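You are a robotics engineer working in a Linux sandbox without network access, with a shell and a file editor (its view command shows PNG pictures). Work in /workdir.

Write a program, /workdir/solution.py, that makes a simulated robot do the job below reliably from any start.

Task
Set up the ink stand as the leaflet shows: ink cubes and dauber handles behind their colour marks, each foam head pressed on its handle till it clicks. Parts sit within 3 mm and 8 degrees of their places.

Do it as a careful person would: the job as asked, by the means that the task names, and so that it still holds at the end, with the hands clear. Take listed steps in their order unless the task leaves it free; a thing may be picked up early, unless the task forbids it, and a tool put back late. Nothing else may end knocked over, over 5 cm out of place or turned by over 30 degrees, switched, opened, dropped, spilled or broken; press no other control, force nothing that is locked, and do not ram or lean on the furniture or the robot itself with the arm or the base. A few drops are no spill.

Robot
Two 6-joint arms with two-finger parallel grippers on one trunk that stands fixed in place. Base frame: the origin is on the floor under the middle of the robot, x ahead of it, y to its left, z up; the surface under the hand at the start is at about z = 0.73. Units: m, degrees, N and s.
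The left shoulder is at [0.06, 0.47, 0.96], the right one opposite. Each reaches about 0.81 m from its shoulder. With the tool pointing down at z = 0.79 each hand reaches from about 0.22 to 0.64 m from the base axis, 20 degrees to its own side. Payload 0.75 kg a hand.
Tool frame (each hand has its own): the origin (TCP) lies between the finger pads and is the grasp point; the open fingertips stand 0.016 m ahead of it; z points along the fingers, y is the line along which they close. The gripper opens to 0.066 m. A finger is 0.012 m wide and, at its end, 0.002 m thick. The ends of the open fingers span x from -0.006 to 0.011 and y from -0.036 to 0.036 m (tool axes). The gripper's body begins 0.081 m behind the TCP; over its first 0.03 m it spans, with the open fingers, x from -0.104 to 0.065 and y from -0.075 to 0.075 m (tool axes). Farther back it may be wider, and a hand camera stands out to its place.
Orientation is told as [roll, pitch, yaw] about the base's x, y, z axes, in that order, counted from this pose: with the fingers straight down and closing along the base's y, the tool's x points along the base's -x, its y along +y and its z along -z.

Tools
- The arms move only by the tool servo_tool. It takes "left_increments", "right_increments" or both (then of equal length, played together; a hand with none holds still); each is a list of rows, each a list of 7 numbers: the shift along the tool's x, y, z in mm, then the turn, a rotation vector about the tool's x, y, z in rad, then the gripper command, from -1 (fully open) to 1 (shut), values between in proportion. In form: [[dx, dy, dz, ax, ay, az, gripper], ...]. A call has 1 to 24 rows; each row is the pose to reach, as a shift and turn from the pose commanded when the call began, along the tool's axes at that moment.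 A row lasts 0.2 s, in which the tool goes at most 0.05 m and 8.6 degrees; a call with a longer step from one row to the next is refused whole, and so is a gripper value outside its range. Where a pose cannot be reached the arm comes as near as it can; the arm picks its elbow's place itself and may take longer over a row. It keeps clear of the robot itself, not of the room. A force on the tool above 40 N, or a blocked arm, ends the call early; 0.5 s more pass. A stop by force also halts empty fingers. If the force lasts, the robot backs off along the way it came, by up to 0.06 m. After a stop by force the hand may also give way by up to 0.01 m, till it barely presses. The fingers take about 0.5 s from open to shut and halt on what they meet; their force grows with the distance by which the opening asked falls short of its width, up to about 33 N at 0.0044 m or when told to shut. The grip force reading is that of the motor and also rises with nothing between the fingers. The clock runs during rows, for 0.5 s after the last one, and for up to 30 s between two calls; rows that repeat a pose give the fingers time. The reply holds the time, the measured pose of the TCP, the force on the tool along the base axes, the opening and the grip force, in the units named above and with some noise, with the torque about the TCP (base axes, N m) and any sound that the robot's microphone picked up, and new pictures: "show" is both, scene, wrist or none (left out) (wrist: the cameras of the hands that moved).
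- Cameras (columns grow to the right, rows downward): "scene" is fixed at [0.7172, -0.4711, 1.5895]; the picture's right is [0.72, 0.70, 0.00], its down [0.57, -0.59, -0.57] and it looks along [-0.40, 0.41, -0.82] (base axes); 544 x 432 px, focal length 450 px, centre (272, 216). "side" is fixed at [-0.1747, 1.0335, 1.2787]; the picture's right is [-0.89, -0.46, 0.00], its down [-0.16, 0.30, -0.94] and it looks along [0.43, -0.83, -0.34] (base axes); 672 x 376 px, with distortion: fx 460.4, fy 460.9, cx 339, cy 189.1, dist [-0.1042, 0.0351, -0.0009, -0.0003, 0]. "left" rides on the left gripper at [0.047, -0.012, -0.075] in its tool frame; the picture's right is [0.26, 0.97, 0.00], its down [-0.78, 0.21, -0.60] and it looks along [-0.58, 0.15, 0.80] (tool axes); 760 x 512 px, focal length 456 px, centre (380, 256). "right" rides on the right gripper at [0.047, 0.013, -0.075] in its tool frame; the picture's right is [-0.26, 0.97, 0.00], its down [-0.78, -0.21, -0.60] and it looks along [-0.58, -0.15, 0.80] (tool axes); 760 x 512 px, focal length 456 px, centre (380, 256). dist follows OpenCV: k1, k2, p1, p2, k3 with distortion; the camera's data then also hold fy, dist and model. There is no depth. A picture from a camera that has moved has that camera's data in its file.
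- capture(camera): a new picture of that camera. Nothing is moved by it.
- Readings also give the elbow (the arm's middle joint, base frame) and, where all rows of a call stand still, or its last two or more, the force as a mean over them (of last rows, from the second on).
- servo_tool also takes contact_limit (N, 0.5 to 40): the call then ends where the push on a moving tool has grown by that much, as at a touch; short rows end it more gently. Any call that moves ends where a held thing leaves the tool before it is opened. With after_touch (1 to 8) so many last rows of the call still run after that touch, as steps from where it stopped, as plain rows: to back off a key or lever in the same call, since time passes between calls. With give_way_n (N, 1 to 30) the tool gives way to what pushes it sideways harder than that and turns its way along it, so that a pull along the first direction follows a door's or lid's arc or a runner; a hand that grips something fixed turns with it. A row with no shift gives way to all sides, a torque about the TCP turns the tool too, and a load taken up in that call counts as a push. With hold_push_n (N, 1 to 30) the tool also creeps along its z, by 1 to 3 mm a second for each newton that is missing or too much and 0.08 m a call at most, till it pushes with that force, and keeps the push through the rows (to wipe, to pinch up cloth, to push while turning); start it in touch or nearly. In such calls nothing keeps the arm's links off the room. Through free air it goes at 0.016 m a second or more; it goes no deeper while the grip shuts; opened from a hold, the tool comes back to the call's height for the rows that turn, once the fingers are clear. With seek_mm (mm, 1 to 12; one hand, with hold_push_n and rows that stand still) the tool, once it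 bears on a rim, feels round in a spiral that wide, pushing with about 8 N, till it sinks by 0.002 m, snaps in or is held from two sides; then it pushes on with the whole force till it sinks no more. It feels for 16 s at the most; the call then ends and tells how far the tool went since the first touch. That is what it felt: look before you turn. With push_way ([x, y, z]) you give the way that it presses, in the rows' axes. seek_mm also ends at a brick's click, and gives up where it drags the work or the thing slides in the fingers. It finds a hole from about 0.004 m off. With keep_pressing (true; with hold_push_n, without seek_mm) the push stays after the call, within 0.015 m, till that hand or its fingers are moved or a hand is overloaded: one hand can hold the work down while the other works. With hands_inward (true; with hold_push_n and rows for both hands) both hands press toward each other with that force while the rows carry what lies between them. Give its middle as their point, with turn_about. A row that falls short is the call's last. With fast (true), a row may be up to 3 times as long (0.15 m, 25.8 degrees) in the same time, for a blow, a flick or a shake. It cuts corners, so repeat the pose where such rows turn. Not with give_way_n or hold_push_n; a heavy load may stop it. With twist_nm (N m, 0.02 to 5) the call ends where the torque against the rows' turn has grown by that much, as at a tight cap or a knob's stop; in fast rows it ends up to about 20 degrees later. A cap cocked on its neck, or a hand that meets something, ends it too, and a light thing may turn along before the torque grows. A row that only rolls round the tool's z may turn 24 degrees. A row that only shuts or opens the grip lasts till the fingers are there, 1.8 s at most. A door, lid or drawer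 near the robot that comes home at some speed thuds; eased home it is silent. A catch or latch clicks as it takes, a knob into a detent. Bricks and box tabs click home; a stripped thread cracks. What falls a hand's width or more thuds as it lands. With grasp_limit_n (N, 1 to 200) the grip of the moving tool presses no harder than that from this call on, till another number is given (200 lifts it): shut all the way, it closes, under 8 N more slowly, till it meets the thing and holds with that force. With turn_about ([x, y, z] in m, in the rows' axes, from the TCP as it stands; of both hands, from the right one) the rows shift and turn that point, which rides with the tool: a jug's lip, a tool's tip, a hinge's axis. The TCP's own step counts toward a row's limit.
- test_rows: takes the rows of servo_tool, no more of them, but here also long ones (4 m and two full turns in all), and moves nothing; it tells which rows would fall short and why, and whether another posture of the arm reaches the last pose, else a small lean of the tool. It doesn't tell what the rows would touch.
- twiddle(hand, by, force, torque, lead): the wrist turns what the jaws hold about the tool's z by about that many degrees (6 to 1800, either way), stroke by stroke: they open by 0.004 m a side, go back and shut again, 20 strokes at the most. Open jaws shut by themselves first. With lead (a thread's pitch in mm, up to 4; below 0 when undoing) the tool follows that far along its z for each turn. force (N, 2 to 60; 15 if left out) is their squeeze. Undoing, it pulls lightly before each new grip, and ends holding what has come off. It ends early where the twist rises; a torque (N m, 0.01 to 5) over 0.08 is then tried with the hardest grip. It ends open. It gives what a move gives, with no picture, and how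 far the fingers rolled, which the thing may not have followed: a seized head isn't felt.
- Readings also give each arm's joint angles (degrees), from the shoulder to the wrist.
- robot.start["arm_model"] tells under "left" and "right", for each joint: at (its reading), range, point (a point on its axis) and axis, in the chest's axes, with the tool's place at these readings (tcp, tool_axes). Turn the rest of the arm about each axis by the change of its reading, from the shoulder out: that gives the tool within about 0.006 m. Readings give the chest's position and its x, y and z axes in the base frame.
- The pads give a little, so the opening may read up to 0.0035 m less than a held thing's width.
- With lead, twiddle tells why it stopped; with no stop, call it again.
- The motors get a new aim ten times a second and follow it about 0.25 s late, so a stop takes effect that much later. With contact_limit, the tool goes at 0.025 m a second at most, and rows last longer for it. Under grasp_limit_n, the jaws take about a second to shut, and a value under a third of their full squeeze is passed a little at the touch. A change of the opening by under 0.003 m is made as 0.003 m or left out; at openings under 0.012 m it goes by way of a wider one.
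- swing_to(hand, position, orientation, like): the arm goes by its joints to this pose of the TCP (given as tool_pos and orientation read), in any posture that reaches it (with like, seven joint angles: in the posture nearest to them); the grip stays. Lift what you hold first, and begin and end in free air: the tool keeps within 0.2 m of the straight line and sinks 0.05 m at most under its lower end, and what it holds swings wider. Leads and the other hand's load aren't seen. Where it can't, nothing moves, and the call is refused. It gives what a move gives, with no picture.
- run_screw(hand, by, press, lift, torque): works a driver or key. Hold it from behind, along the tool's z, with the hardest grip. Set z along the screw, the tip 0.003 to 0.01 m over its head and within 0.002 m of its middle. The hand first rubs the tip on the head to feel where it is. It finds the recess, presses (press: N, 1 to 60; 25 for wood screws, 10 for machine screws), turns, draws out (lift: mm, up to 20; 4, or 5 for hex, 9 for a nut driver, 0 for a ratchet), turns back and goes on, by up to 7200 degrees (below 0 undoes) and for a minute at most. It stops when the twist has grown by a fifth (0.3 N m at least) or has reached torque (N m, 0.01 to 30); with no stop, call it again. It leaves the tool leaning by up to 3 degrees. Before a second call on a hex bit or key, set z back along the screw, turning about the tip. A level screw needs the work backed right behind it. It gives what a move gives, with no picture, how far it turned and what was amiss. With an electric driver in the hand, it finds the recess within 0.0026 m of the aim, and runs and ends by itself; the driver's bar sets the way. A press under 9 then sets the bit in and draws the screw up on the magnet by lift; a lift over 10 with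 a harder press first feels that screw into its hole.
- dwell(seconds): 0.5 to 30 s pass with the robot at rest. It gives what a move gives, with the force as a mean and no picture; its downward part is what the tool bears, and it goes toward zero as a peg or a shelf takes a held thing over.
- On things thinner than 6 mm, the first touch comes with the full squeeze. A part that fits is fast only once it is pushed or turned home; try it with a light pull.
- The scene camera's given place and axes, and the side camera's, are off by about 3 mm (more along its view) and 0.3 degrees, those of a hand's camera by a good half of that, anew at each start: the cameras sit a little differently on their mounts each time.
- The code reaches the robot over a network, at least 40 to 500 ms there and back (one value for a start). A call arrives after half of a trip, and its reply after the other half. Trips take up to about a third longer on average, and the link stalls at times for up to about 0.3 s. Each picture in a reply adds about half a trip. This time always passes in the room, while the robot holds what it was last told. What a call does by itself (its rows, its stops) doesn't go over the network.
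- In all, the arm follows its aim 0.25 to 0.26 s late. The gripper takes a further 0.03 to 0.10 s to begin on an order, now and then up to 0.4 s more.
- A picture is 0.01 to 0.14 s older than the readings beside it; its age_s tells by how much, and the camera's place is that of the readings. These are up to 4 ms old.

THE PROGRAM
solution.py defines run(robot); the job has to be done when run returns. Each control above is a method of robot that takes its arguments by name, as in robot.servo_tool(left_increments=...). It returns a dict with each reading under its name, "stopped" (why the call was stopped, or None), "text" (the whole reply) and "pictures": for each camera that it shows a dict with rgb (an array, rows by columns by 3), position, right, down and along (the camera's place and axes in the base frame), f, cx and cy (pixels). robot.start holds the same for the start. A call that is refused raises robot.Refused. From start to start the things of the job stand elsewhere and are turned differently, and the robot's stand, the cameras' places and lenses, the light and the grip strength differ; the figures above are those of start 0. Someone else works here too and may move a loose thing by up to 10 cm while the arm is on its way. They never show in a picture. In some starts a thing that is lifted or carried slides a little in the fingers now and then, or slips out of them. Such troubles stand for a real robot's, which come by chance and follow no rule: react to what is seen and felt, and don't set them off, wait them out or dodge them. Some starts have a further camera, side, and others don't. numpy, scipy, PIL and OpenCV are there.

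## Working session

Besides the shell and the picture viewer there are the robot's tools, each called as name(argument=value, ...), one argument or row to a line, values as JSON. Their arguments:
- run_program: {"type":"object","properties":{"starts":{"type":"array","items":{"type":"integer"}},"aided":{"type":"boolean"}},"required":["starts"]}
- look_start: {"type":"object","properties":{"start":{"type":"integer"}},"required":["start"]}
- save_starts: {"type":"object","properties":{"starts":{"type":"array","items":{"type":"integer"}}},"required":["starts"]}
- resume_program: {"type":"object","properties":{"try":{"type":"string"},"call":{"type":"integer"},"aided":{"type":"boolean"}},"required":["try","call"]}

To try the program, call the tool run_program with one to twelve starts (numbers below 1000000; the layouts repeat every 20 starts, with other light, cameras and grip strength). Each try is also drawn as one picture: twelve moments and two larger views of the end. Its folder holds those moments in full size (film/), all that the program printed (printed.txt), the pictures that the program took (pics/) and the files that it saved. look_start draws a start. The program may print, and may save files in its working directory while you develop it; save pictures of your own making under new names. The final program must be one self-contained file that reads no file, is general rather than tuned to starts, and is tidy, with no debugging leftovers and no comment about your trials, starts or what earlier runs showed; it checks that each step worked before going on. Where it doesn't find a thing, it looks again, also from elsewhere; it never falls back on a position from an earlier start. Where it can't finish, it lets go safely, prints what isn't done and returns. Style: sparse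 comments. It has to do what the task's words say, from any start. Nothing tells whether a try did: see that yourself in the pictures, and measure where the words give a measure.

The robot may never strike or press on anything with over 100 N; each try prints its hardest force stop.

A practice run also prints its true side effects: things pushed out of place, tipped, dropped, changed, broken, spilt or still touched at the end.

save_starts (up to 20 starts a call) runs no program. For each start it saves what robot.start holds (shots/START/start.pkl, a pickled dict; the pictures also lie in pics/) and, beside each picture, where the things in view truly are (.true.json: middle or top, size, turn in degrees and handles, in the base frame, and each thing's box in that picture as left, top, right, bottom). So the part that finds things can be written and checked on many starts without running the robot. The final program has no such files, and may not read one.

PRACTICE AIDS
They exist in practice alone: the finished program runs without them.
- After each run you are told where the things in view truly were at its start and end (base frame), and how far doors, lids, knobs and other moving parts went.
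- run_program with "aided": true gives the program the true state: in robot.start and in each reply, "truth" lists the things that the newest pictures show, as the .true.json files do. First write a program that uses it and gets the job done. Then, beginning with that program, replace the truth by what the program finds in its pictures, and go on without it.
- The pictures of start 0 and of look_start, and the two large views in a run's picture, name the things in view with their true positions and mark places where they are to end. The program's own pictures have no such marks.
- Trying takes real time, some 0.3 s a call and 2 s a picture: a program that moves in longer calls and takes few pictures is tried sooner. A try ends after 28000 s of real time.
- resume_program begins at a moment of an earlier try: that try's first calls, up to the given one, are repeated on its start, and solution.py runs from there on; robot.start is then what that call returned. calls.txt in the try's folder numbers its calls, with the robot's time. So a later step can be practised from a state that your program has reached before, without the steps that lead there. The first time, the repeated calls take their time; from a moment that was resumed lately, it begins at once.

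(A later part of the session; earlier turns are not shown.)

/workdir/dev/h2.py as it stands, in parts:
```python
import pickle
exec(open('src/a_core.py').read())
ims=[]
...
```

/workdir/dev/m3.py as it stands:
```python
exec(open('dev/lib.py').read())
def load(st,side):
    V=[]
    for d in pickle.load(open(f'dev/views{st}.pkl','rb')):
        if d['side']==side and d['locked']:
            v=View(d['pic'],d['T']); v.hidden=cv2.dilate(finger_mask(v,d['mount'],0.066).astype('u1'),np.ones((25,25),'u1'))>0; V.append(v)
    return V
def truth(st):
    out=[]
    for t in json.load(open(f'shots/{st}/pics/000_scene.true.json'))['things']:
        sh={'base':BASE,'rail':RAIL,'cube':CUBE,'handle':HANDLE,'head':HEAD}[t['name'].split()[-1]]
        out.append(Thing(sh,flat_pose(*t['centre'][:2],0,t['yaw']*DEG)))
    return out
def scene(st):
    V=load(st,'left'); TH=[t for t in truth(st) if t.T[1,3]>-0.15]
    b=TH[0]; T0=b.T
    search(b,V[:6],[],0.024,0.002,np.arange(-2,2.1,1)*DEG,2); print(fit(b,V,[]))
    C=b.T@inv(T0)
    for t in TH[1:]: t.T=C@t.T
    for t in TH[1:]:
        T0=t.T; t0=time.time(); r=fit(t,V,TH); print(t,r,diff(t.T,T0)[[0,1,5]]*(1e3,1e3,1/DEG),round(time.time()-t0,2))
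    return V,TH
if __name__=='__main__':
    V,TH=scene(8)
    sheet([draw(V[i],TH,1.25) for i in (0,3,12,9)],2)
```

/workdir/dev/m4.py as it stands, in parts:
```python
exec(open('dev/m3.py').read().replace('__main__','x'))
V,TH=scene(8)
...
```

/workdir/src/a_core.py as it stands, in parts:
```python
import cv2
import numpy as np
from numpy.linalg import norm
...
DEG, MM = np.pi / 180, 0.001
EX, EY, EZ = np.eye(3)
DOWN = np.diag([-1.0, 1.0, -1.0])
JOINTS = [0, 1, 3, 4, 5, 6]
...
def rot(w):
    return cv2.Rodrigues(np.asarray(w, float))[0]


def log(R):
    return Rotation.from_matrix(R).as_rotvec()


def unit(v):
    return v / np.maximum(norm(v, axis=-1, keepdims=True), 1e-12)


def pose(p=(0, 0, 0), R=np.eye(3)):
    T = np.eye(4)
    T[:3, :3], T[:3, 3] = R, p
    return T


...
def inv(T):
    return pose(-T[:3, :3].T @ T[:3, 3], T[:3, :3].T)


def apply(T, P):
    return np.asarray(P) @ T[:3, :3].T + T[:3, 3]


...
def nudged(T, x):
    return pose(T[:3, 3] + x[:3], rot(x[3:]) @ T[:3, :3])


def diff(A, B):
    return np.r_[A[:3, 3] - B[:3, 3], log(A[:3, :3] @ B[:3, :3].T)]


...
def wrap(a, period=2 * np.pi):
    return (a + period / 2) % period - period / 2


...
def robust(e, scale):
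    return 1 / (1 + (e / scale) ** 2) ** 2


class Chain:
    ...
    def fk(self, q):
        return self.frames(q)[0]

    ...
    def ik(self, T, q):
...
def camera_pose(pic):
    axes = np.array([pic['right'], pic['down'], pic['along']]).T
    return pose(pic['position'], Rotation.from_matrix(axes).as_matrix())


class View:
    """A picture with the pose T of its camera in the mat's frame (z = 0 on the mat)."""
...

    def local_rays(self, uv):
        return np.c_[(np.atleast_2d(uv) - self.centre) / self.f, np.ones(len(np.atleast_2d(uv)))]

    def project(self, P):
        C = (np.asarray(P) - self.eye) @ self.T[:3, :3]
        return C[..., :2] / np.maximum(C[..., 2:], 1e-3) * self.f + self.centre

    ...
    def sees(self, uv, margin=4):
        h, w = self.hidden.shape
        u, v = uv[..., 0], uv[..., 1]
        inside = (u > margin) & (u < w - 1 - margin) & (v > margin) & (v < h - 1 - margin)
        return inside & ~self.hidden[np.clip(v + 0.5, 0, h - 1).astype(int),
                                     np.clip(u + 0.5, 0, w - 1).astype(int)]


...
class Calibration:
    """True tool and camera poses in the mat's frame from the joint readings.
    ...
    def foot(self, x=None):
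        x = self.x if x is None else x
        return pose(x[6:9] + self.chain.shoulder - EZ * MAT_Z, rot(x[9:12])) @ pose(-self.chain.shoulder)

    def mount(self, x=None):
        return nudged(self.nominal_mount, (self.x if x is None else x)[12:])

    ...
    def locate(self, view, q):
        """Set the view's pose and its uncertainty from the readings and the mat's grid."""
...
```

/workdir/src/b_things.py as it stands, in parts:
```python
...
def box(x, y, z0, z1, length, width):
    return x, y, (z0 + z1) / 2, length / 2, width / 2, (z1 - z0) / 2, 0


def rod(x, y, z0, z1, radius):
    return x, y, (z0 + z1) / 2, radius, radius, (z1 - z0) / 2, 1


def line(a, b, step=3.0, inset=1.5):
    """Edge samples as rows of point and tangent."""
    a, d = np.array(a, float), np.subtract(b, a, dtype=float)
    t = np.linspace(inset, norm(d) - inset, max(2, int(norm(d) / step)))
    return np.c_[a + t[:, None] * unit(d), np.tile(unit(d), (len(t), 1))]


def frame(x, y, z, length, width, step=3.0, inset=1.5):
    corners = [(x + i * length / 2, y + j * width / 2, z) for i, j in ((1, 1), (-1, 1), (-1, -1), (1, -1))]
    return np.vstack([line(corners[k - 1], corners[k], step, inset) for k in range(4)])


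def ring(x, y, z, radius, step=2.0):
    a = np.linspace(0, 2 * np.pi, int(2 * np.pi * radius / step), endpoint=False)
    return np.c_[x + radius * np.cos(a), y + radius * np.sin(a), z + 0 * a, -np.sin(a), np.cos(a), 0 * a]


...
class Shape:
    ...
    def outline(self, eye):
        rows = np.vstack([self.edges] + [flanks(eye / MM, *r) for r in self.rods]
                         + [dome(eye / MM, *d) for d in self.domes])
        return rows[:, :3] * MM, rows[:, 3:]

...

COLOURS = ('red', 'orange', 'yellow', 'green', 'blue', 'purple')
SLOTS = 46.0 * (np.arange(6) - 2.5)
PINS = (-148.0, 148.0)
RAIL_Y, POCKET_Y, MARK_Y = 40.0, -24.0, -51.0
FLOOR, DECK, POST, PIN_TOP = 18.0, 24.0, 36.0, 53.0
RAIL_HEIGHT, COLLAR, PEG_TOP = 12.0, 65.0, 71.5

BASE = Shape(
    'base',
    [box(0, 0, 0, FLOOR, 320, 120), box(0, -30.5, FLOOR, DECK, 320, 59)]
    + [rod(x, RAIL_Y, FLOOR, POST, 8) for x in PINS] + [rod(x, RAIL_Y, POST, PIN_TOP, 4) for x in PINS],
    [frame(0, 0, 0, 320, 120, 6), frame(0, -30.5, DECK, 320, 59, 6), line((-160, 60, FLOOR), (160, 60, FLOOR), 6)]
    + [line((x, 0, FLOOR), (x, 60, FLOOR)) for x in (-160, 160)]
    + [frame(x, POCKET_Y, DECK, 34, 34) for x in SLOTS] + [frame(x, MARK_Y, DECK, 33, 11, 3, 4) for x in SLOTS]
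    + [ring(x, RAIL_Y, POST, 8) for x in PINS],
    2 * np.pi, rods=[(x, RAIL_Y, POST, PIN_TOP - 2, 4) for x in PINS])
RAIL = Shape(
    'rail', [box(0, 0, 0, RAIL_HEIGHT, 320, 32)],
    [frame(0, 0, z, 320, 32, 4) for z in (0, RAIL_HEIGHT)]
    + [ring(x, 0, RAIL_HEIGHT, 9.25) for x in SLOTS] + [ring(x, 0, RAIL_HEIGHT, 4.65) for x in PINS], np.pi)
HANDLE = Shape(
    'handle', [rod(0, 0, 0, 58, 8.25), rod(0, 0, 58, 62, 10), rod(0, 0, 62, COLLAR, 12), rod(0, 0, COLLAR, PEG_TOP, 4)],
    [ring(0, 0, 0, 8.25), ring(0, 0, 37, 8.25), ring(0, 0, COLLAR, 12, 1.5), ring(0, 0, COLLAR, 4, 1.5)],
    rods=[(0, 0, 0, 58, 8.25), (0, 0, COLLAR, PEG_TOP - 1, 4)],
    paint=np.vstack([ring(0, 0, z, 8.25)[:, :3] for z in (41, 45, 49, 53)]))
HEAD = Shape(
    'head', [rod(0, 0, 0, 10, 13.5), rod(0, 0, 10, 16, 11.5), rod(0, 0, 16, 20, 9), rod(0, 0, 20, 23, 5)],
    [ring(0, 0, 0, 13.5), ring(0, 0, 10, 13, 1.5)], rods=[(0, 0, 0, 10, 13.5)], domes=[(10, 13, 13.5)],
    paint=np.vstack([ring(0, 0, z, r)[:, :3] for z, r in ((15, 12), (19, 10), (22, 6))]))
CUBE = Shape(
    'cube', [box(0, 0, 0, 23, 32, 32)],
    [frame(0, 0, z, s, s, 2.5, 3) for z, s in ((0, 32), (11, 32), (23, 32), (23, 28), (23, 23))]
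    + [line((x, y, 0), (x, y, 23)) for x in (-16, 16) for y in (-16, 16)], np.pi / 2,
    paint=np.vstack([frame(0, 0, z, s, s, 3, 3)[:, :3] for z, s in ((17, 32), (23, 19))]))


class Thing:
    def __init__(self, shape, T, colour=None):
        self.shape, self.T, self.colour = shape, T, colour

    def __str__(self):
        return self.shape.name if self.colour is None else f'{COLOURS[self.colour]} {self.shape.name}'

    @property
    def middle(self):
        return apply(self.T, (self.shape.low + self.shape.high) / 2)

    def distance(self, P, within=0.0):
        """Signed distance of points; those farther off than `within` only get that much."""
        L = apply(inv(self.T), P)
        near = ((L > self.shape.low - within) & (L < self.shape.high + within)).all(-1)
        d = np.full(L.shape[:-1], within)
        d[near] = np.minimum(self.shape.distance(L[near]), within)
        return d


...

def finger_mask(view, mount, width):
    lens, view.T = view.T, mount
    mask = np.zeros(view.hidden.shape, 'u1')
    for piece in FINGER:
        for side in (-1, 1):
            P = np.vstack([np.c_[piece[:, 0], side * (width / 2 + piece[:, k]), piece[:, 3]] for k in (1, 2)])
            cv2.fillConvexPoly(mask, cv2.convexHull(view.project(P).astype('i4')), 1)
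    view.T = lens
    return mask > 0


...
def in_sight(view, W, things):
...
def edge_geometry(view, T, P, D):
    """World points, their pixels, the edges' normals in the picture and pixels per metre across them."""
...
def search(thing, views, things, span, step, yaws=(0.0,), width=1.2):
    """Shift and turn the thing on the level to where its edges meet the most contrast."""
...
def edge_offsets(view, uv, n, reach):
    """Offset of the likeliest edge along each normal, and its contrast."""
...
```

View /workdir/v/a.png

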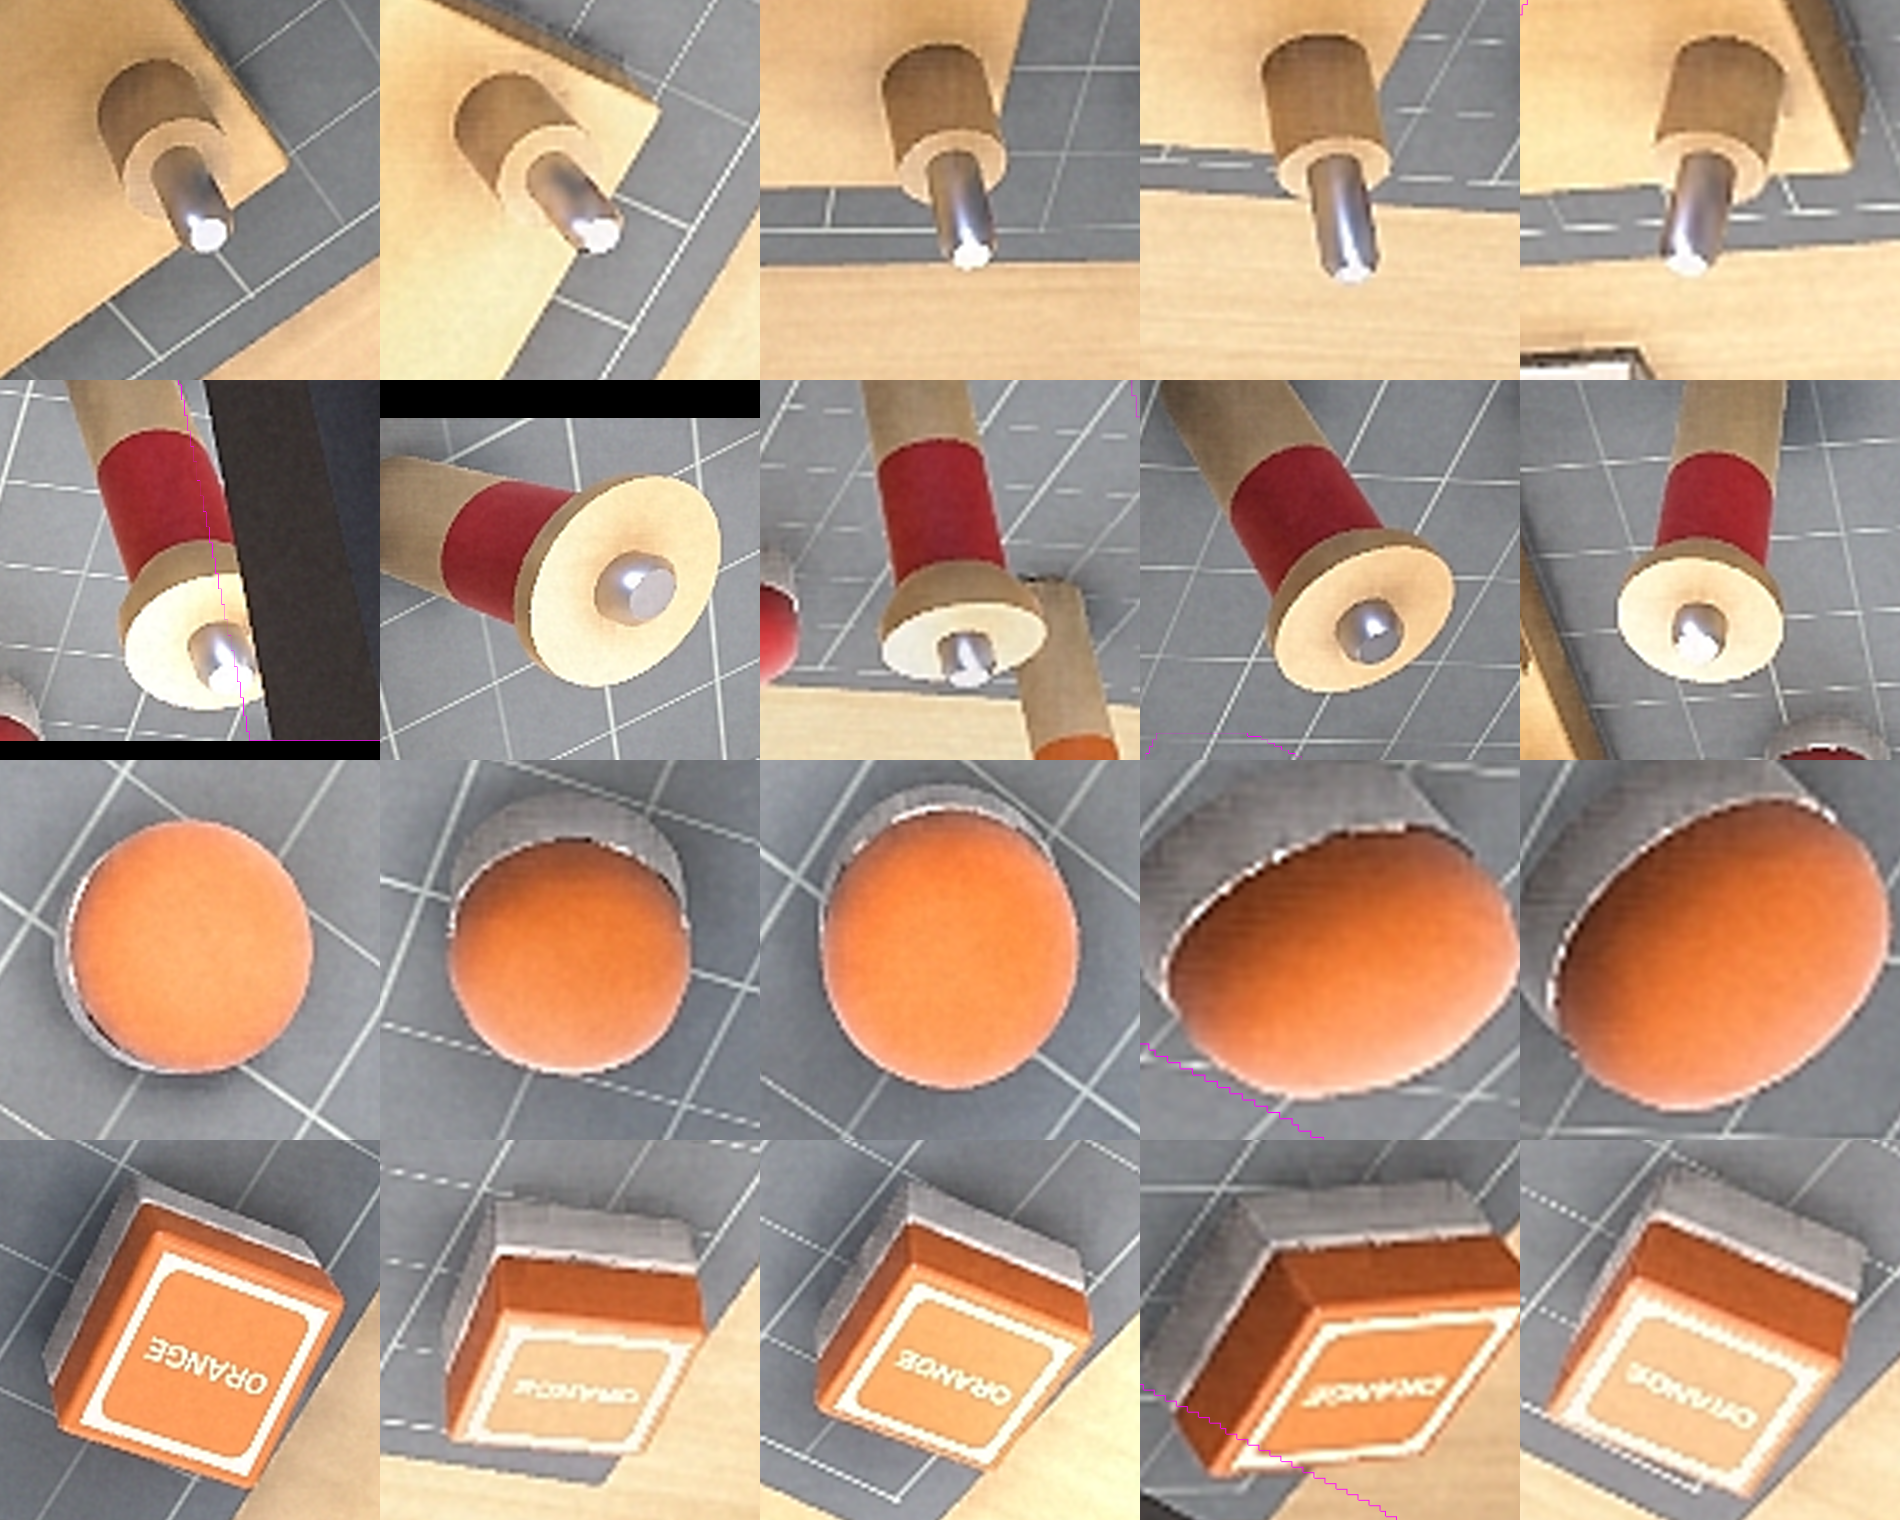

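```bash
cd /workdir && cat > dev/dims.py <<'EOF'
def fit_dims(make,p,groups,reaches=(8,6,5,4,3,3,2,2,2,2),free=(0,1,5)):
    """groups: list of (thing, views, others)"""
    names=list(p); x=np.array([p[k] for k in names],float); n=len(x)
    for reach in reaches:
        sh=make(**dict(zip(names,x))); alt=[make(**dict(zip(names,x+1e-4*e))) for e in np.eye(n)]
        H=np.eye(n+6*len(groups))*1e-2; b=np.zeros(len(H)); tot=[]
        for gi,(t,V,others) in enumerate(groups):
            t.shape=sh; o=n+6*gi
            H[o:o+6,o:o+6]+=np.diag([1 if k in free else 1e14 for k in range(6)])
            for v in V:
                eye=apply(inv(t.T),v.eye); P,D=sh.outline(eye); ok=in_sight(v,apply(t.T,P),{t,*others})
                A=[a.outline(eye)[0] for a in alt]
                if ok.sum()<5 or any(len(a)!=len(P) for a in A): continue
                W,uv,nn,gain=edge_geometry(v,t.T,P[ok],D[ok]); e,s=edge_offsets(v,uv,nn,reach)
                J=np.zeros((len(e),len(H)))
                for k,a in enumerate(A): J[:,k]=(((a[ok]-P[ok])@t.T[:3,:3].T)*gain).sum(1)/1e-4
                J[:,o:o+6]=np.c_[gain,np.cross(W-t.T[:3,3],gain)]
                w=s*robust(e,0.7*reach); H+=(J*w[:,None]).T@J; b+=J.T@(w*e); tot.append(s*robust(e,2.0))
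        d=np.linalg.solve(H+np.diag([3.]*n+[0]*(len(H)-n)),b); x+=d[:n]
        for gi,(t,V,o) in enumerate(groups): t.T=nudged(t.T,d[n+6*gi:n+6*gi+6])
    sd=np.sqrt(np.diag(np.linalg.inv(H)))
    print(sh.name,'q=%.2f'%np.concatenate(tot).mean(),' '.join(f'{k}={v:.2f}({s:.2f})' for k,v,s in zip(names,x,sd)))
def mk_base(ry=38,px=148,post=36,pr=8,pinr=4,top=53,topr=2.5,py=-24,pw=34,pl=34,my=-51,mw=11,ml=33,deck=24,floor=18,step=-1,pitch=46,W=120,L=320):
    S=pitch*(np.arange(6)-2.5); PN=(-px,px); dw=step+W/2
    return Shape('base',[box(0,0,0,floor,L,W),box(0,step-dw/2,floor,deck,L,dw)]+[rod(x,ry,floor,post,pr) for x in PN]+[rod(x,ry,post,top,pinr) for x in PN],
    [frame(0,0,0,L,W,6.1),frame(0,step-dw/2,deck,L,dw,6.1),line((-160,W/2,floor),(160,W/2,floor),6)]+[line((x,0,floor),(x,60,floor)) for x in (-L/2,L/2)]
    +[frame(x,py,deck,pl,pw,3.1) for x in S]+[frame(x,my,deck,ml,mw,3.1,4) for x in S]+[ring(x,ry,z,pr) for x in PN for z in (post,floor)]+[ring(x,ry,top,topr,1.5) for x in PN],
    rods=[(x,ry,post,top-2,pinr) for x in PN]+[(x,ry,floor,post,pr) for x in PN])
def mk_rail(h=12,W=32,L=320,r=9.25,r2=4.65,px=148,pitch=46):
    return Shape('rail',[box(0,0,0,h,L,W)],[frame(0,0,z,L,W,4.1) for z in (0,h)]+[ring(x,0,h,r) for x in pitch*(np.arange(6)-2.5)]+[ring(x,0,h,r2) for x in (-px,px)])
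def mk_handle(r=8.25,r0=8.25,z0=0.,band=37,b2=57,r2=9,col=65,cr=12,pr=4,top=71.5,tr=3):
    return Shape('handle',[rod(0,0,1,58,r),rod(0,0,58,62,10),rod(0,0,62,col,cr),rod(0,0,col,top,pr)],
    [ring(0,0,z0,r0),ring(0,0,band,r),ring(0,0,b2,r2),ring(0,0,col,cr,1.5),ring(0,0,col,pr,1.5),ring(0,0,top,tr,1.5)],rods=[(0,0,2,56,r),(0,0,col,top-1,pr)])
def mk_head(R=13.5,r=13,cup=10,dz=13,dr=13,dh=10.5):
    return Shape('head',[rod(0,0,0,cup,R),rod(0,0,cup,16,dr-0.5),rod(0,0,16,20,9),rod(0,0,20,23,5)],[ring(0,0,0,R),ring(0,0,cup,r,1.5)],rods=[(0,0,0,9,R)],domes=[(dz,dr,dh)])
def mk_cube(s0=30,z0=0.,s1=32,z1=11,s2=31,z2=22.5,h=23,fo=28,fi=23,sl=32):
    return Shape('cube',[box(0,0,1,h-1,31.5,31.5)],[frame(0,0,z,s,s,2.6,3) for z,s in ((z0,s0),(z1,s1),(z2,s2),(h,fo),(h,fi))]+[line((x*sl/2,y*sl/2,12),(x*sl/2,y*sl/2,21)) for x in (-1,1) for y in (-1,1)])
def defaults(f): 
    import inspect; return {k:v.default for k,v in inspect.signature(f).parameters.items()}
EOF
cat > dev/m5.py <<'EOF'
exec(open('dev/m3.py').read().replace('__main__','x').replace("; print(t,r,diff(t.T,T0)[[0,1,5]]*(1e3,1e3,1/DEG),round(time.time()-t0,2))",""))
exec(open('dev/dims.py').read())
def scene(st,side):
    V=load(st,side); TH=[t for t in truth(st) if t.shape in (BASE,RAIL) or (t.T[1,3]>0)==(side=='left')]
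    b=TH[0]; T0=b.T
    search(b,V[:6],[],0.03,0.002,np.arange(-2,2.1,1)*DEG,2); fit(b,V,[])
    C=b.T@inv(T0)
    for t in TH[1:]: t.T=C@t.T
    for t in TH[1:]: fit(t,V,TH)
    return V,TH
S=[scene(st,s) for st in (6,8) for s in ('left','right')]
for name,mk in (('base',mk_base),('rail',mk_rail),('handle',mk_handle),('head',mk_head),('cube',mk_cube)):
    for part in (S[:2],S[2:]):
        g=[(t,[v for v in V if norm(v.eye-t.middle)<0.3],TH) for V,TH in part for t in TH if t.shape.name==name]
        if name=='base': g=[(t,V,TH) for V,TH in part for t in TH if t.shape.name==name]
        fit_dims(mk,defaults(mk),g,reaches=(5,4,3,3,2,2,2))
EOF
python dev/m5.py
```

```text
Traceback (most recent call last):
  File "/workdir/dev/m5.py", line 16, in <module>
    fit_dims(mk,defaults(mk),g,reaches=(5,4,3,3,2,2,2))
    ~~~~~~~~^^^^^^^^^^^^^^^^^^^^^^^^^^^^^^^^^^^^^^^^^^^
  File "<string>", line 22, in fit_dims
ValueError: need at least one array to concatenate
```

```bash
cd /workdir && sed -i 's|max(2, int(norm(d) / step)))|max(2, int(norm(d) / step + 0.01)))|' src/b_things.py && python dev/m5.py
```

```text
Traceback (most recent call last):
  File "/workdir/dev/m5.py", line 16, in <module>
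    fit_dims(mk,defaults(mk),g,reaches=(5,4,3,3,2,2,2))
    ~~~~~~~~^^^^^^^^^^^^^^^^^^^^^^^^^^^^^^^^^^^^^^^^^^^
  File "<string>", line 22, in fit_dims
ValueError: need at least one array to concatenate
```

```bash
cd /workdir && cat > /tmp/d.py <<'EOF'
exec(open('dev/lib.py').read()); exec(open('dev/dims.py').read())
for mk in (mk_base,mk_rail,mk_handle,mk_head,mk_cube):
    p=defaults(mk); n=len(mk().outline(np.array([.1,.1,.2]))[0])
    print(n,[(k,m) for k in p for m in [len(mk(**{k:p[k]+1e-4}).outline(np.array([.1,.1,.2]))[0])] if m!=n])
EOF
python /tmp/d.py; sed -n 1,3p dev/m5.py | cut -c1-100; grep -n "def line" -A5 src/b_things.py
```

```text
937 []
542 []
214 []
132 []
220 []
exec(open('dev/m3.py').read().replace('__main__','x').replace("; print(t,r,diff(t.T,T0)[[0,1,5]]*(1e
exec(open('dev/dims.py').read())
def scene(st,side):
13:def line(a, b, step=3.0, inset=1.5):
14-    """Edge samples as rows of point and tangent."""
15-    a, d = np.array(a, float), np.subtract(b, a, dtype=float)
16-    t = np.linspace(inset, norm(d) - inset, max(2, int(norm(d) / step + 0.01)))
17-    return np.c_[a + t[:, None] * unit(d), np.tile(unit(d), (len(t), 1))]
18-
```

```bash
cd /workdir && sed -i 's|^S=\[scene|S=[scene|' dev/m5.py && cat > /tmp/d.py <<'EOF'
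src=open('dev/m5.py').read().split("for name,mk")[0]
exec(src)
for V,TH in S: print(len(V),[str(t) for t in TH])
EOF
python /tmp/d.py; ls shots/6/pics; head -c 600 shots/6/pics/000_scene.true.json
```

```text
22 ['base', 'rail', 'cube', 'handle', 'cube', 'handle', 'cube', 'handle', 'head', 'head']
22 ['base', 'rail', 'cube', 'handle', 'cube', 'handle', 'cube', 'handle']
22 ['base', 'rail', 'cube', 'handle', 'cube', 'handle', 'cube', 'handle', 'head', 'head']
22 ['base', 'rail', 'cube', 'handle', 'cube', 'handle', 'cube', 'handle']
000_left.json
000_left.png
000_left.true.json
000_right.json
000_right.png
000_right.true.json
000_scene.json
000_scene.png
000_scene.true.json
000_side.json
000_side.png
000_side.true.json
{"time_s": 0.0, "things": [{"name": "ink stand base", "centre": [0.48, -0.02, 0.765], "size": [0.32, 0.12, 0.053], "yaw": -90.0, "tilt": 0, "foot_top_z": [0.739, 0.792], "box": [259, 183, 397, 301]}, {"name": "dauber rail", "centre": [0.345, -0.02, 0.745], "size": [0.32, 0.032, 0.012], "yaw": -90.0, "tilt": 0, "foot_top_z": [0.739, 0.751], "box": [235, 164, 344, 244]}, {"name": "ink cube", "centre": [0.329, 0.256, 0.75], "size": [0.032, 0.032, 0.023], "yaw": -83.0, "tilt": 0, "foot_top_z": [0.739, 0.762], "box": [359, 133, 376, 151]}, {"name": "dauber handle", "centre": [0.432, 0.188, 0.775], 
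```

```bash
cd /workdir && cat > /tmp/d.py <<'EOF'
src=open('dev/m5.py').read().split("for name,mk")[0]
exec(src)
exec(open('dev/dims.py').read().replace("x+=d[:n]","x+=d[:n]; print(reach,len(tot),d[:n])"))
g=[(TH[0],V,TH) for V,TH in S[:2]]
fit_dims(mk_base,defaults(mk_base),g,reaches=(5,4,3))
EOF
python /tmp/d.py
```

```text
5 43 [-0.978  0.1    0.287 -0.072 -0.409 -0.11  -0.126 -0.131 -0.381 -0.289  0.026 -0.339 -0.52   0.675 -0.454 -0.005  0.035 -0.392 -0.332]
4 43 [-0.609  0.007 -0.342  0.039  0.051 -0.025  0.123  0.023 -0.027 -0.018  0.04  -0.029 -0.094  0.071  0.088  0.018 -0.005 -0.035 -0.057]
3 43 [-0.217 -0.059 -0.014 -0.032  0.172  0.128  0.09   0.049 -0.006 -0.007  0.054 -0.003 -0.02   0.022  0.085  0.05  -0.006  0.011 -0.   ]
base q=0.75 ry=36.20(0.04) px=148.05(0.03) post=35.93(0.07) pr=7.94(0.02) pinr=3.81(0.03) top=52.99(0.08) topr=2.59(0.04) py=-24.06(0.03) pw=33.59(0.03) pl=33.69(0.03) my=-50.88(0.03) mw=10.63(0.03) ml=32.37(0.06) deck=24.77(0.03) floor=17.72(0.05) step=-0.94(0.03) pitch=46.02(0.01) W=119.58(0.05) L=319.61(0.06)
```

```bash
cd /workdir && sed -i 's/ry=38,/ry=36,/; s/deck=24,/deck=25,/' dev/dims.py && python - <<'EOF'
s=open('dev/dims.py').read()
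s=s.replace("np.concatenate(tot).mean()","np.concatenate(tot+[[0]]).mean()")
open('dev/dims.py','w').write(s)
EOF
python -u dev/m5.py 2>&1 | cut -c1-420
```

```text
base q=0.76 ry=36.15(0.04) px=148.00(0.03) post=35.95(0.07) pr=7.90(0.02) pinr=3.89(0.03) top=53.03(0.08) topr=2.63(0.04) py=-24.00(0.03) pw=33.58(0.03) pl=33.67(0.03) my=-50.81(0.03) mw=10.62(0.03) ml=32.35(0.07) deck=24.80(0.03) floor=17.75(0.05) step=-0.88(0.03) pitch=46.01(0.01) W=119.69(0.05) L=319.64(0.06)
base q=0.77 ry=36.18(0.04) px=148.03(0.03) post=35.87(0.07) pr=7.88(0.02) pinr=3.86(0.04) top=53.00(0.09) topr=2.55(0.06) py=-24.01(0.03) pw=33.53(0.03) pl=33.68(0.03) my=-50.71(0.03) mw=10.61(0.03) ml=32.28(0.06) deck=24.74(0.03) floor=17.69(0.05) step=-0.87(0.04) pitch=46.02(0.01) W=119.72(0.06) L=319.71(0.06)
rail q=0.84 h=11.73(0.06) W=31.80(0.04) L=319.90(0.20) r=9.30(0.02) r2=4.57(0.05) px=148.07(0.10) pitch=46.03(0.03)
rail q=0.86 h=11.73(0.04) W=31.75(0.04) L=319.84(0.18) r=9.31(0.02) r2=4.57(0.05) px=148.00(0.08) pitch=46.00(0.02)
handle q=0.79 r=8.49(0.01) r0=8.51(0.04) z0=1.62(0.12) band=36.26(0.08) b2=58.76(0.19) r2=10.29(0.12) col=65.96(0.03) cr=12.09(0.01) pr=3.94(0.03) top=71.33(0.08) tr=2.83(0.03)
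handle q=0.82 r=8.49(0.01) r0=8.51(0.04) z0=1.61(0.13) band=36.14(0.08) b2=58.49(0.23) r2=9.88(0.16) col=65.99(0.04) cr=12.04(0.02) pr=3.95(0.03) top=71.48(0.09) tr=2.82(0.04)
head q=0.76 R=13.41(0.04) r=13.35(0.04) cup=10.50(0.14) dz=14.68(0.47) dr=13.11(0.08) dh=10.08(0.82)
head q=0.79 R=13.38(0.04) r=13.31(0.04) cup=10.23(0.16) dz=13.23(0.73) dr=13.24(0.10) dh=12.79(1.24)
cube q=0.85 s0=32.19(0.07) z0=1.38(0.12) s1=31.55(0.08) z1=12.14(0.10) s2=32.05(0.04) z2=22.44(0.06) h=23.17(0.05) fo=27.53(0.04) fi=23.46(0.04) sl=31.24(0.07)
cube q=0.86 s0=32.18(0.09) z0=1.52(0.13) s1=31.36(0.08) z1=11.92(0.11) s2=31.93(0.04) z2=22.34(0.06) h=23.18(0.05) fo=27.51(0.04) fi=23.44(0.04) sl=31.12(0.07)
```

```bash
cd /workdir && python - <<'EOF'
s=open('src/b_things.py').read()
a=s.index("COLOURS = "); b=s.index("class Thing")
s=s[:a]+'''COLOURS = ('red', 'orange', 'yellow', 'green', 'blue', 'purple')
SLOTS = 46.0 * (np.arange(6) - 2.5)
PINS = (-148.0, 148.0)
RAIL_Y, POCKET_Y, MARK_Y = 36.0, -24.0, -50.8
FLOOR, DECK, POST, PIN_TOP = 18.0, 24.8, 36.0, 53.0
RAIL_HEIGHT, COLLAR, PEG_TOP = 12.0, 66.0, 71.5

BASE = Shape(
    'base',
    [box(0, 0, 0, FLOOR, 320, 120), box(0, -30.5, FLOOR, DECK, 320, 59)]
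    + [rod(x, RAIL_Y, FLOOR, POST, 8) for x in PINS] + [rod(x, RAIL_Y, POST, PIN_TOP, 4) for x in PINS],
    [frame(0, 0, 0, 319.7, 119.7, 6), frame(0, -30.4, DECK, 319.7, 59, 6)]
    + [line((-160, 59.9, 17.8), (160, 59.9, 17.8), 6)] + [line((x, 0, 17.8), (x, 60, 17.8)) for x in (-159.9, 159.9)]
    + [frame(x, POCKET_Y, DECK, 33.6, 33.6) for x in SLOTS] + [frame(x, MARK_Y, DECK, 32.3, 10.6, 3, 4) for x in SLOTS]
    + [ring(x, RAIL_Y, z, r) for x in PINS for z, r in ((FLOOR, 7.9), (POST, 7.9), (PIN_TOP, 2.6))],
    2 * np.pi, rods=[(x, RAIL_Y, *r) for x in PINS for r in ((FLOOR, POST, 7.9), (POST, PIN_TOP - 2, 3.9))])
RAIL = Shape(
    'rail', [box(0, 0, 0, RAIL_HEIGHT, 320, 32)],
    [frame(0, 0, z, 319.8, 31.8, 4) for z in (0, 11.8)]
    + [ring(x, 0, 11.8, 9.3) for x in SLOTS] + [ring(x, 0, 11.8, 4.6) for x in PINS], np.pi)
HANDLE = Shape(
    'handle', [rod(0, 0, 0, 58, 8.5), rod(0, 0, 58, 62, 10), rod(0, 0, 62, COLLAR, 12), rod(0, 0, COLLAR, PEG_TOP, 4)],
    [ring(0, 0, z, r, 1.7) for z, r in ((1.6, 8.5), (36.2, 8.5), (COLLAR, 12.05), (COLLAR, 3.95), (PEG_TOP, 2.8))],
    rods=[(0, 0, 2, 57, 8.5), (0, 0, COLLAR, PEG_TOP - 1, 3.95)],
    paint=np.vstack([ring(0, 0, z, 8.5)[:, :3] for z in (40, 44, 48, 52)]))
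HEAD = Shape(
    'head', [rod(0, 0, 0, 16, 13.2), rod(0, 0, 16, 20, 10), rod(0, 0, 20, 23, 5)],
    [ring(0, 0, 0, 13.4), ring(0, 0, 10.3, 13.3, 1.5)], rods=[(0, 0, 0, 13.5, 13.3)], domes=[(13.5, 13.2, 10.3)],
    paint=np.vstack([ring(0, 0, z, r)[:, :3] for z, r in ((15, 13), (19, 11.2), (22, 7.5))]))
CUBE = Shape(
    'cube', [box(0, 0, 0, 23, 31.6, 31.6)],
    [frame(0, 0, z, s, s, 2.5, 3) for z, s in ((1.5, 32.1), (12, 31.5), (22.4, 32), (23.2, 27.5), (23.2, 23.45))]
    + [line((x, y, 2), (x, y, 21)) for x in (-15.6, 15.6) for y in (-15.6, 15.6)], np.pi / 2,
    paint=np.vstack([frame(0, 0, z, s, s, 3, 3)[:, :3] for z, s in ((17, 32), (23.2, 19))]))


'''+s[b:]
s=s.replace('''    lens, view.T = view.T, mount
    mask = np.zeros(view.hidden.shape, 'u1')
''','''    view, mask = view.at(mount), np.zeros(view.hidden.shape, 'u1')
''').replace('''    view.T = lens
    return mask > 0''','''    return cv2.dilate(mask, cv2.getStructuringElement(cv2.MORPH_ELLIPSE, (2 * margin + 1,) * 2)) > 0''').replace("def finger_mask(view, mount, width):","def finger_mask(view, mount, width, margin):")
open('src/b_things.py','w').write(s)
s=open('src/a_core.py').read()
s=s.replace("import cv2\n","import copy\n\nimport cv2\n",1)
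s=s.replace('''    def local_rays(self, uv):''','''    def at(self, T):
        other = copy.copy(self)
        other.T = T
        return other

    def local_rays(self, uv):''')
open('src/a_core.py','w').write(s)
EOF
cat > src/c_hand.py <<'EOF'


# ---------------------------------------------------------------- one arm

OPEN = 0.066


class Trouble(Exception):
    """A step did not work out."""


def tool_axes(heading, tilt):
    """Fingers down, leant by tilt toward the heading; the camera is on the other side."""
    return rot(EZ * heading) @ rot(-EY * tilt) @ DOWN


class Hand:
    """Moves the true tool pose in the mat's frame, making up for the joints' sag and friction."""
    SAG = np.array([0, 0.65, -0.5, 0, 1.3, -0.15]) * DEG
    FRICTION = np.array([0.17, 0.8, 0.45, 0.22, 0.25, 0.2]) * DEG

    def __init__(self, robot, side):
        self.robot, self.side, self.sign = robot, side, 1 if side == 'left' else -1
        self.chain = Chain(robot.start, side)
        self.read(robot.start)
        self.aim, self.sag, self.grip = self.q, self.SAG.copy(), -1.0
        self.cal = Calibration(self.chain, inv(self.chain.fk(self.q)) @ camera_pose(robot.start['pictures'][side]))
        self.slack, self.adrift = np.eye(4), False
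        self.view = self.develop(robot.start)

    def __str__(self):
        return f'{self.side} hand'

    def read(self, reply):
        R = Rotation.from_euler('xyz', reply[self.side + '_orientation'], degrees=True).as_matrix() @ DOWN
        q = np.radians(reply[self.side + '_joint angles'])[JOINTS]
        exact = self.chain.ik(pose(reply[self.side + '_tool_pos'], R), q)
        self.q, self.width, self.reply = q if exact is None else exact, reply[self.side + '_width'], reply

    @property
    def tool(self):
        return self.slack @ self.cal.tool(self.q)

    @property
    def shoulder(self):
        return apply(self.cal.foot(), self.chain.shoulder)

    def stretch(self, T):
        return norm(T[:3, 3] - self.chain.hand_length * T[:3, 2] - self.shoulder)

    def joints(self, T, near=None):
        """Joint readings at which the tool is at T, or None if that is out of easy reach."""
        if not 0.17 < self.stretch(T) < 0.597:
            return None
        if near is None:
            wrist = T[:3, 3] - self.chain.hand_length * T[:3, 2] - self.shoulder
            swing = self.sign * 90 * DEG + np.arctan2(wrist[1], wrist[0])
            heading = np.arctan2(-T[0, 1], T[1, 1]) - np.arctan2(wrist[1], wrist[0])
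            near = np.array([swing, 30 * DEG, 80 * DEG, 0, 60 * DEG, -wrap(heading)])
        q = self.cal.joints(inv(self.slack) @ T, near)
        if q is None or (q < self.chain.limits[:, 0] + 4 * DEG).any() or (q > self.chain.limits[:, 1] - 4 * DEG).any():
            return None
        return q if q[4] > 14 * DEG and abs(q[3]) < 80 * DEG else None

    def play(self, aims, **options):
        """Command these joint angles, one row each; True if nothing stopped the arm."""
        for k in range(0, len(aims), 24):
            back = inv(self.chain.fk(self.aim))
            steps = [back @ self.chain.fk(q) for q in aims[k:k + 24]]
            rows = [[*map(float, np.r_[T[:3, 3] / MM, log(T[:3, :3])]), float(self.grip)] for T in steps]
            self.read(self.robot.servo_tool(**{self.side + '_increments': rows}, **options))
            self.aim = aims[k:k + 24][-1]
            if self.reply['stopped']:
                self.aim, self.adrift = self.q - self.sag, True
                return False
        return True

    def follow(self, corners, pace=0.035, learn=True):
        """Go through these joint readings in rows of at most the pace (m)."""
        corners = np.array([self.q, *corners])
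        poses = [self.chain.fk(q) for q in corners]
        gaps = [diff(b, a) for a, b in zip(poses, poses[1:])]
        gaps = [max(norm(d[:3]), 0.33 * norm(d[3:]), 0.2 * np.abs(b - a).max(), 1e-6)
                for d, a, b in zip(gaps, corners, corners[1:])]
        way = np.r_[0, np.cumsum(gaps)]
        count = int(np.ceil(way[-1] / pace)) + (way[-1] > 0.012) + (way[-1] > 0.06)
        strides = np.minimum(np.minimum(np.arange(1, count + 1), np.arange(count, 0, -1)), 2)
        marks = way[-1] * np.cumsum(strides) / strides.sum()
        path = np.array([np.interp(marks, way, c) for c in corners.T]).T
        aims, stuck, drive = [], self.q, np.zeros(6)
        for q in path:
            moving = np.abs(q - stuck) > 0.04 * DEG
            drive, stuck = np.where(moving, np.sign(q - stuck), drive), np.where(moving, q, stuck)
            aims.append(q - self.sag + drive * self.FRICTION)
        if not self.play(self.spaced(aims) + aims[-1:]):
            return False
        if learn:
            self.sag += 0.5 * np.abs(drive) * np.clip(self.q - path[-1], -0.6 * DEG, 0.6 * DEG)
        return True

    def spaced(self, aims):
        out = [self.aim]
        for q in aims:
            d = diff(self.chain.fk(q), self.chain.fk(out[-1]))
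            count = int(max(norm(d[:3]) / 0.046, norm(d[3:]) / (8 * DEG))) + 1
            out += list(np.linspace(out[-1], q, count + 1)[1:])
        return out[1:]

    def line(self, A, B, near):
        d, path = diff(B, A), [near]
        for t in np.linspace(0, 1, int(norm(d[:3]) / 0.02) + 2)[1:]:
            path.append(self.joints(nudged(A, t * d), path[-1]))
            if path[-1] is None:
                return None
        return path[1:]

    def move(self, T, pace=0.02, learn=True):
        path = self.line(self.tool, T, self.q)
        if path is None:
            raise Trouble(f'the {self} cannot reach')
        return self.follow(path, pace, learn)

    def set_width(self, width):
        self.grip = 1 - 2 * np.clip(width, 0, OPEN) / OPEN
        return self.play([self.aim] * 3)

    def develop(self, reply):
        view = View(reply['pictures'][self.side], None)
        view.q, view.side = self.q, self.side
        view.hidden = finger_mask(view, self.cal.mount(), self.width, 14)
        self.cal.locate(view, self.q)
        return view

    def look(self):
        self.play([self.aim], show='wrist')
        self.view = self.develop(self.reply)
        self.slack = self.view.T @ inv(self.cal.tool(self.q) @ self.cal.mount())
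        return self.view
EOF
cat > dev/survey0.py <<'EOF'

import pickle, time
def survey(hand, cells, count):
    need = np.ones(len(cells)); views=[]
    options = [pose((x, hand.sign*y, z), tool_axes(hand.sign * h * DEG, t * DEG)) for x in np.arange(0.28, 0.53, 0.06) for y in np.arange(0.0, 0.4, 0.06)
               for z in (0.21,) for h in (-75, -40, -5, 30) for t in (-18, 3)]
    options = [T for T in options if hand.stretch(T) < 0.59]
    def covered(T):
        view = hand.view.at(T)
        d = view.eye - cells
        return view.sees(view.project(cells), 25) * np.clip(4 * (unit(d)[:, 2] - 0.6), 0, 1)
    cover = np.array([covered(T @ hand.cal.mount()) for T in options])
    for k in range(count):
        gain = cover @ need
        for i in np.argsort(-gain):
            q = hand.joints(options[i])
            if q is not None: break
        hand.follow([q]); v = hand.look(); views.append(v)
        need *= 1 - 0.7 * covered(v.T); cover[i] = 0
        print(hand, np.round(options[i][:3,3],2), np.round(q/DEG), v.locked, hand.cal.count, np.round(need.mean(),2), np.round((hand.q-q)/DEG,2))
    return views
def run(robot):
    hands = [Hand(robot, s) for s in ('left', 'right')]
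    def park(h): h.follow([h.joints(pose((0.30, h.sign * 0.34, 0.27), tool_axes(-h.sign * 20 * DEG, 0)))])
    out = []
    park(hands[1])
    for h in hands:
        cells = np.array([(x, h.sign * y - 0.05, 0.02) for x in np.arange(0.26, 0.65, 0.02) for y in np.arange(-0.06, 0.41, 0.02)])
        V = [h.view] + survey(h, cells, 6); park(h)
        for v in V:
            out.append(dict(pic=dict(rgb=v.rgb, f=v.f, cx=v.centre[0]+.5, cy=v.centre[1]+.5), T=v.T, q=v.q, side=h.side, locked=v.locked, cal=(h.cal.x,h.cal.P,h.cal.count)))
    pickle.dump((robot.start, out), open('survey.pkl', 'wb'))
EOF
cat > /tmp/d.py <<'EOF'
exec(open('dev/lib.py').read())
class R: start=pickle.load(open('shots/0/start.pkl','rb'))
for s in ('left','right'):
    h=Hand(R,s); print(h.q/DEG,h.view.locked,h.shoulder)
    for p,hd,t in (((0.3,0.3,0.2),0,0),((0.5,0.1,0.05),-40,20),((0.5,0.1,0.05),30,0),((0.3,0.3,0.05),-100,30)):
        T=pose(np.array(p)*(1,h.sign,1),tool_axes(h.sign*hd*DEG,t*DEG)); t0=time.time(); q=h.joints(T); print(q if q is None else q/DEG,time.time()-t0)
EOF
python /tmp/d.py
```

```text
[60.513 15.912 67.514 -0.013 97.496 60.263] True [0.054 0.467 0.222]
[ 34.36   -6.538 121.438   1.651  62.962  33.702] 0.0017991065979003906
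[39.61  44.504 76.697  1.989 36.668 -1.283] 0.0012316703796386719
[39.68  58.68  46.001  1.665 73.158 69.026] 0.0022025108337402344
[  14.813   16.301  137.763   57.252   35.134 -134.525] 0.0035500526428222656
[41.233 10.775 92.058  0.191 77.998 40.95 ] True [ 0.051 -0.471  0.221]
[ 32.137  -5.64  120.618   4.781  65.755  34.407] 0.0023627281188964844
[37.191 45.385 75.241  5.019 40.114 -0.705] 0.0021622180938720703
[37.233 60.317 43.065  4.797 77.328 69.51 ] 0.004916191101074219
[  12.916   16.625  137.214   60.15    37.73  -133.127] 0.0028867721557617188
```

```bash
cd /workdir && python - <<'EOF'
s=open('src/c_hand.py').read()
s=s.replace('''            swing = self.sign * 90 * DEG + np.arctan2(wrist[1], wrist[0])
            heading = np.arctan2(-T[0, 1], T[1, 1]) - np.arctan2(wrist[1], wrist[0])
            near = np.array([swing, 30 * DEG, 80 * DEG, 0, 60 * DEG, -wrap(heading)])
''','''            swing, heading = np.arctan2(wrist[1], wrist[0]), np.arctan2(-T[0, 1], T[1, 1])
            near = np.array([-self.sign * swing, 30 * DEG, 80 * DEG, 0, 60 * DEG, self.sign * wrap(heading - swing)])
''')
open('src/c_hand.py','w').write(s)
EOF
python /tmp/d.py && cat src/*.py dev/survey0.py > solution.py
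```

```text
[60.513 15.912 67.514 -0.013 97.496 60.263] True [0.054 0.467 0.222]
[ 34.36   -6.539 121.439   1.651  62.962  33.702] 0.0013992786407470703
[39.61  44.504 76.697  1.989 36.668 -1.283] 0.0011904239654541016
[39.68  58.68  46.001  1.665 73.158 69.026] 0.0011959075927734375
[  14.813   16.301  137.763   57.252   35.134 -134.525] 0.0015659332275390625
[41.233 10.775 92.058  0.191 77.998 40.95 ] True [ 0.051 -0.471  0.221]
[ 32.137  -5.64  120.618   4.781  65.755  34.407] 0.0012965202331542969
[37.191 45.385 75.241  5.019 40.114 -0.705] 0.0009760856628417969
[37.233 60.317 43.065  4.797 77.328 69.51 ] 0.0011398792266845703
[  12.916   16.625  137.214   60.15    37.73  -133.127] 0.0015578269958496094
```

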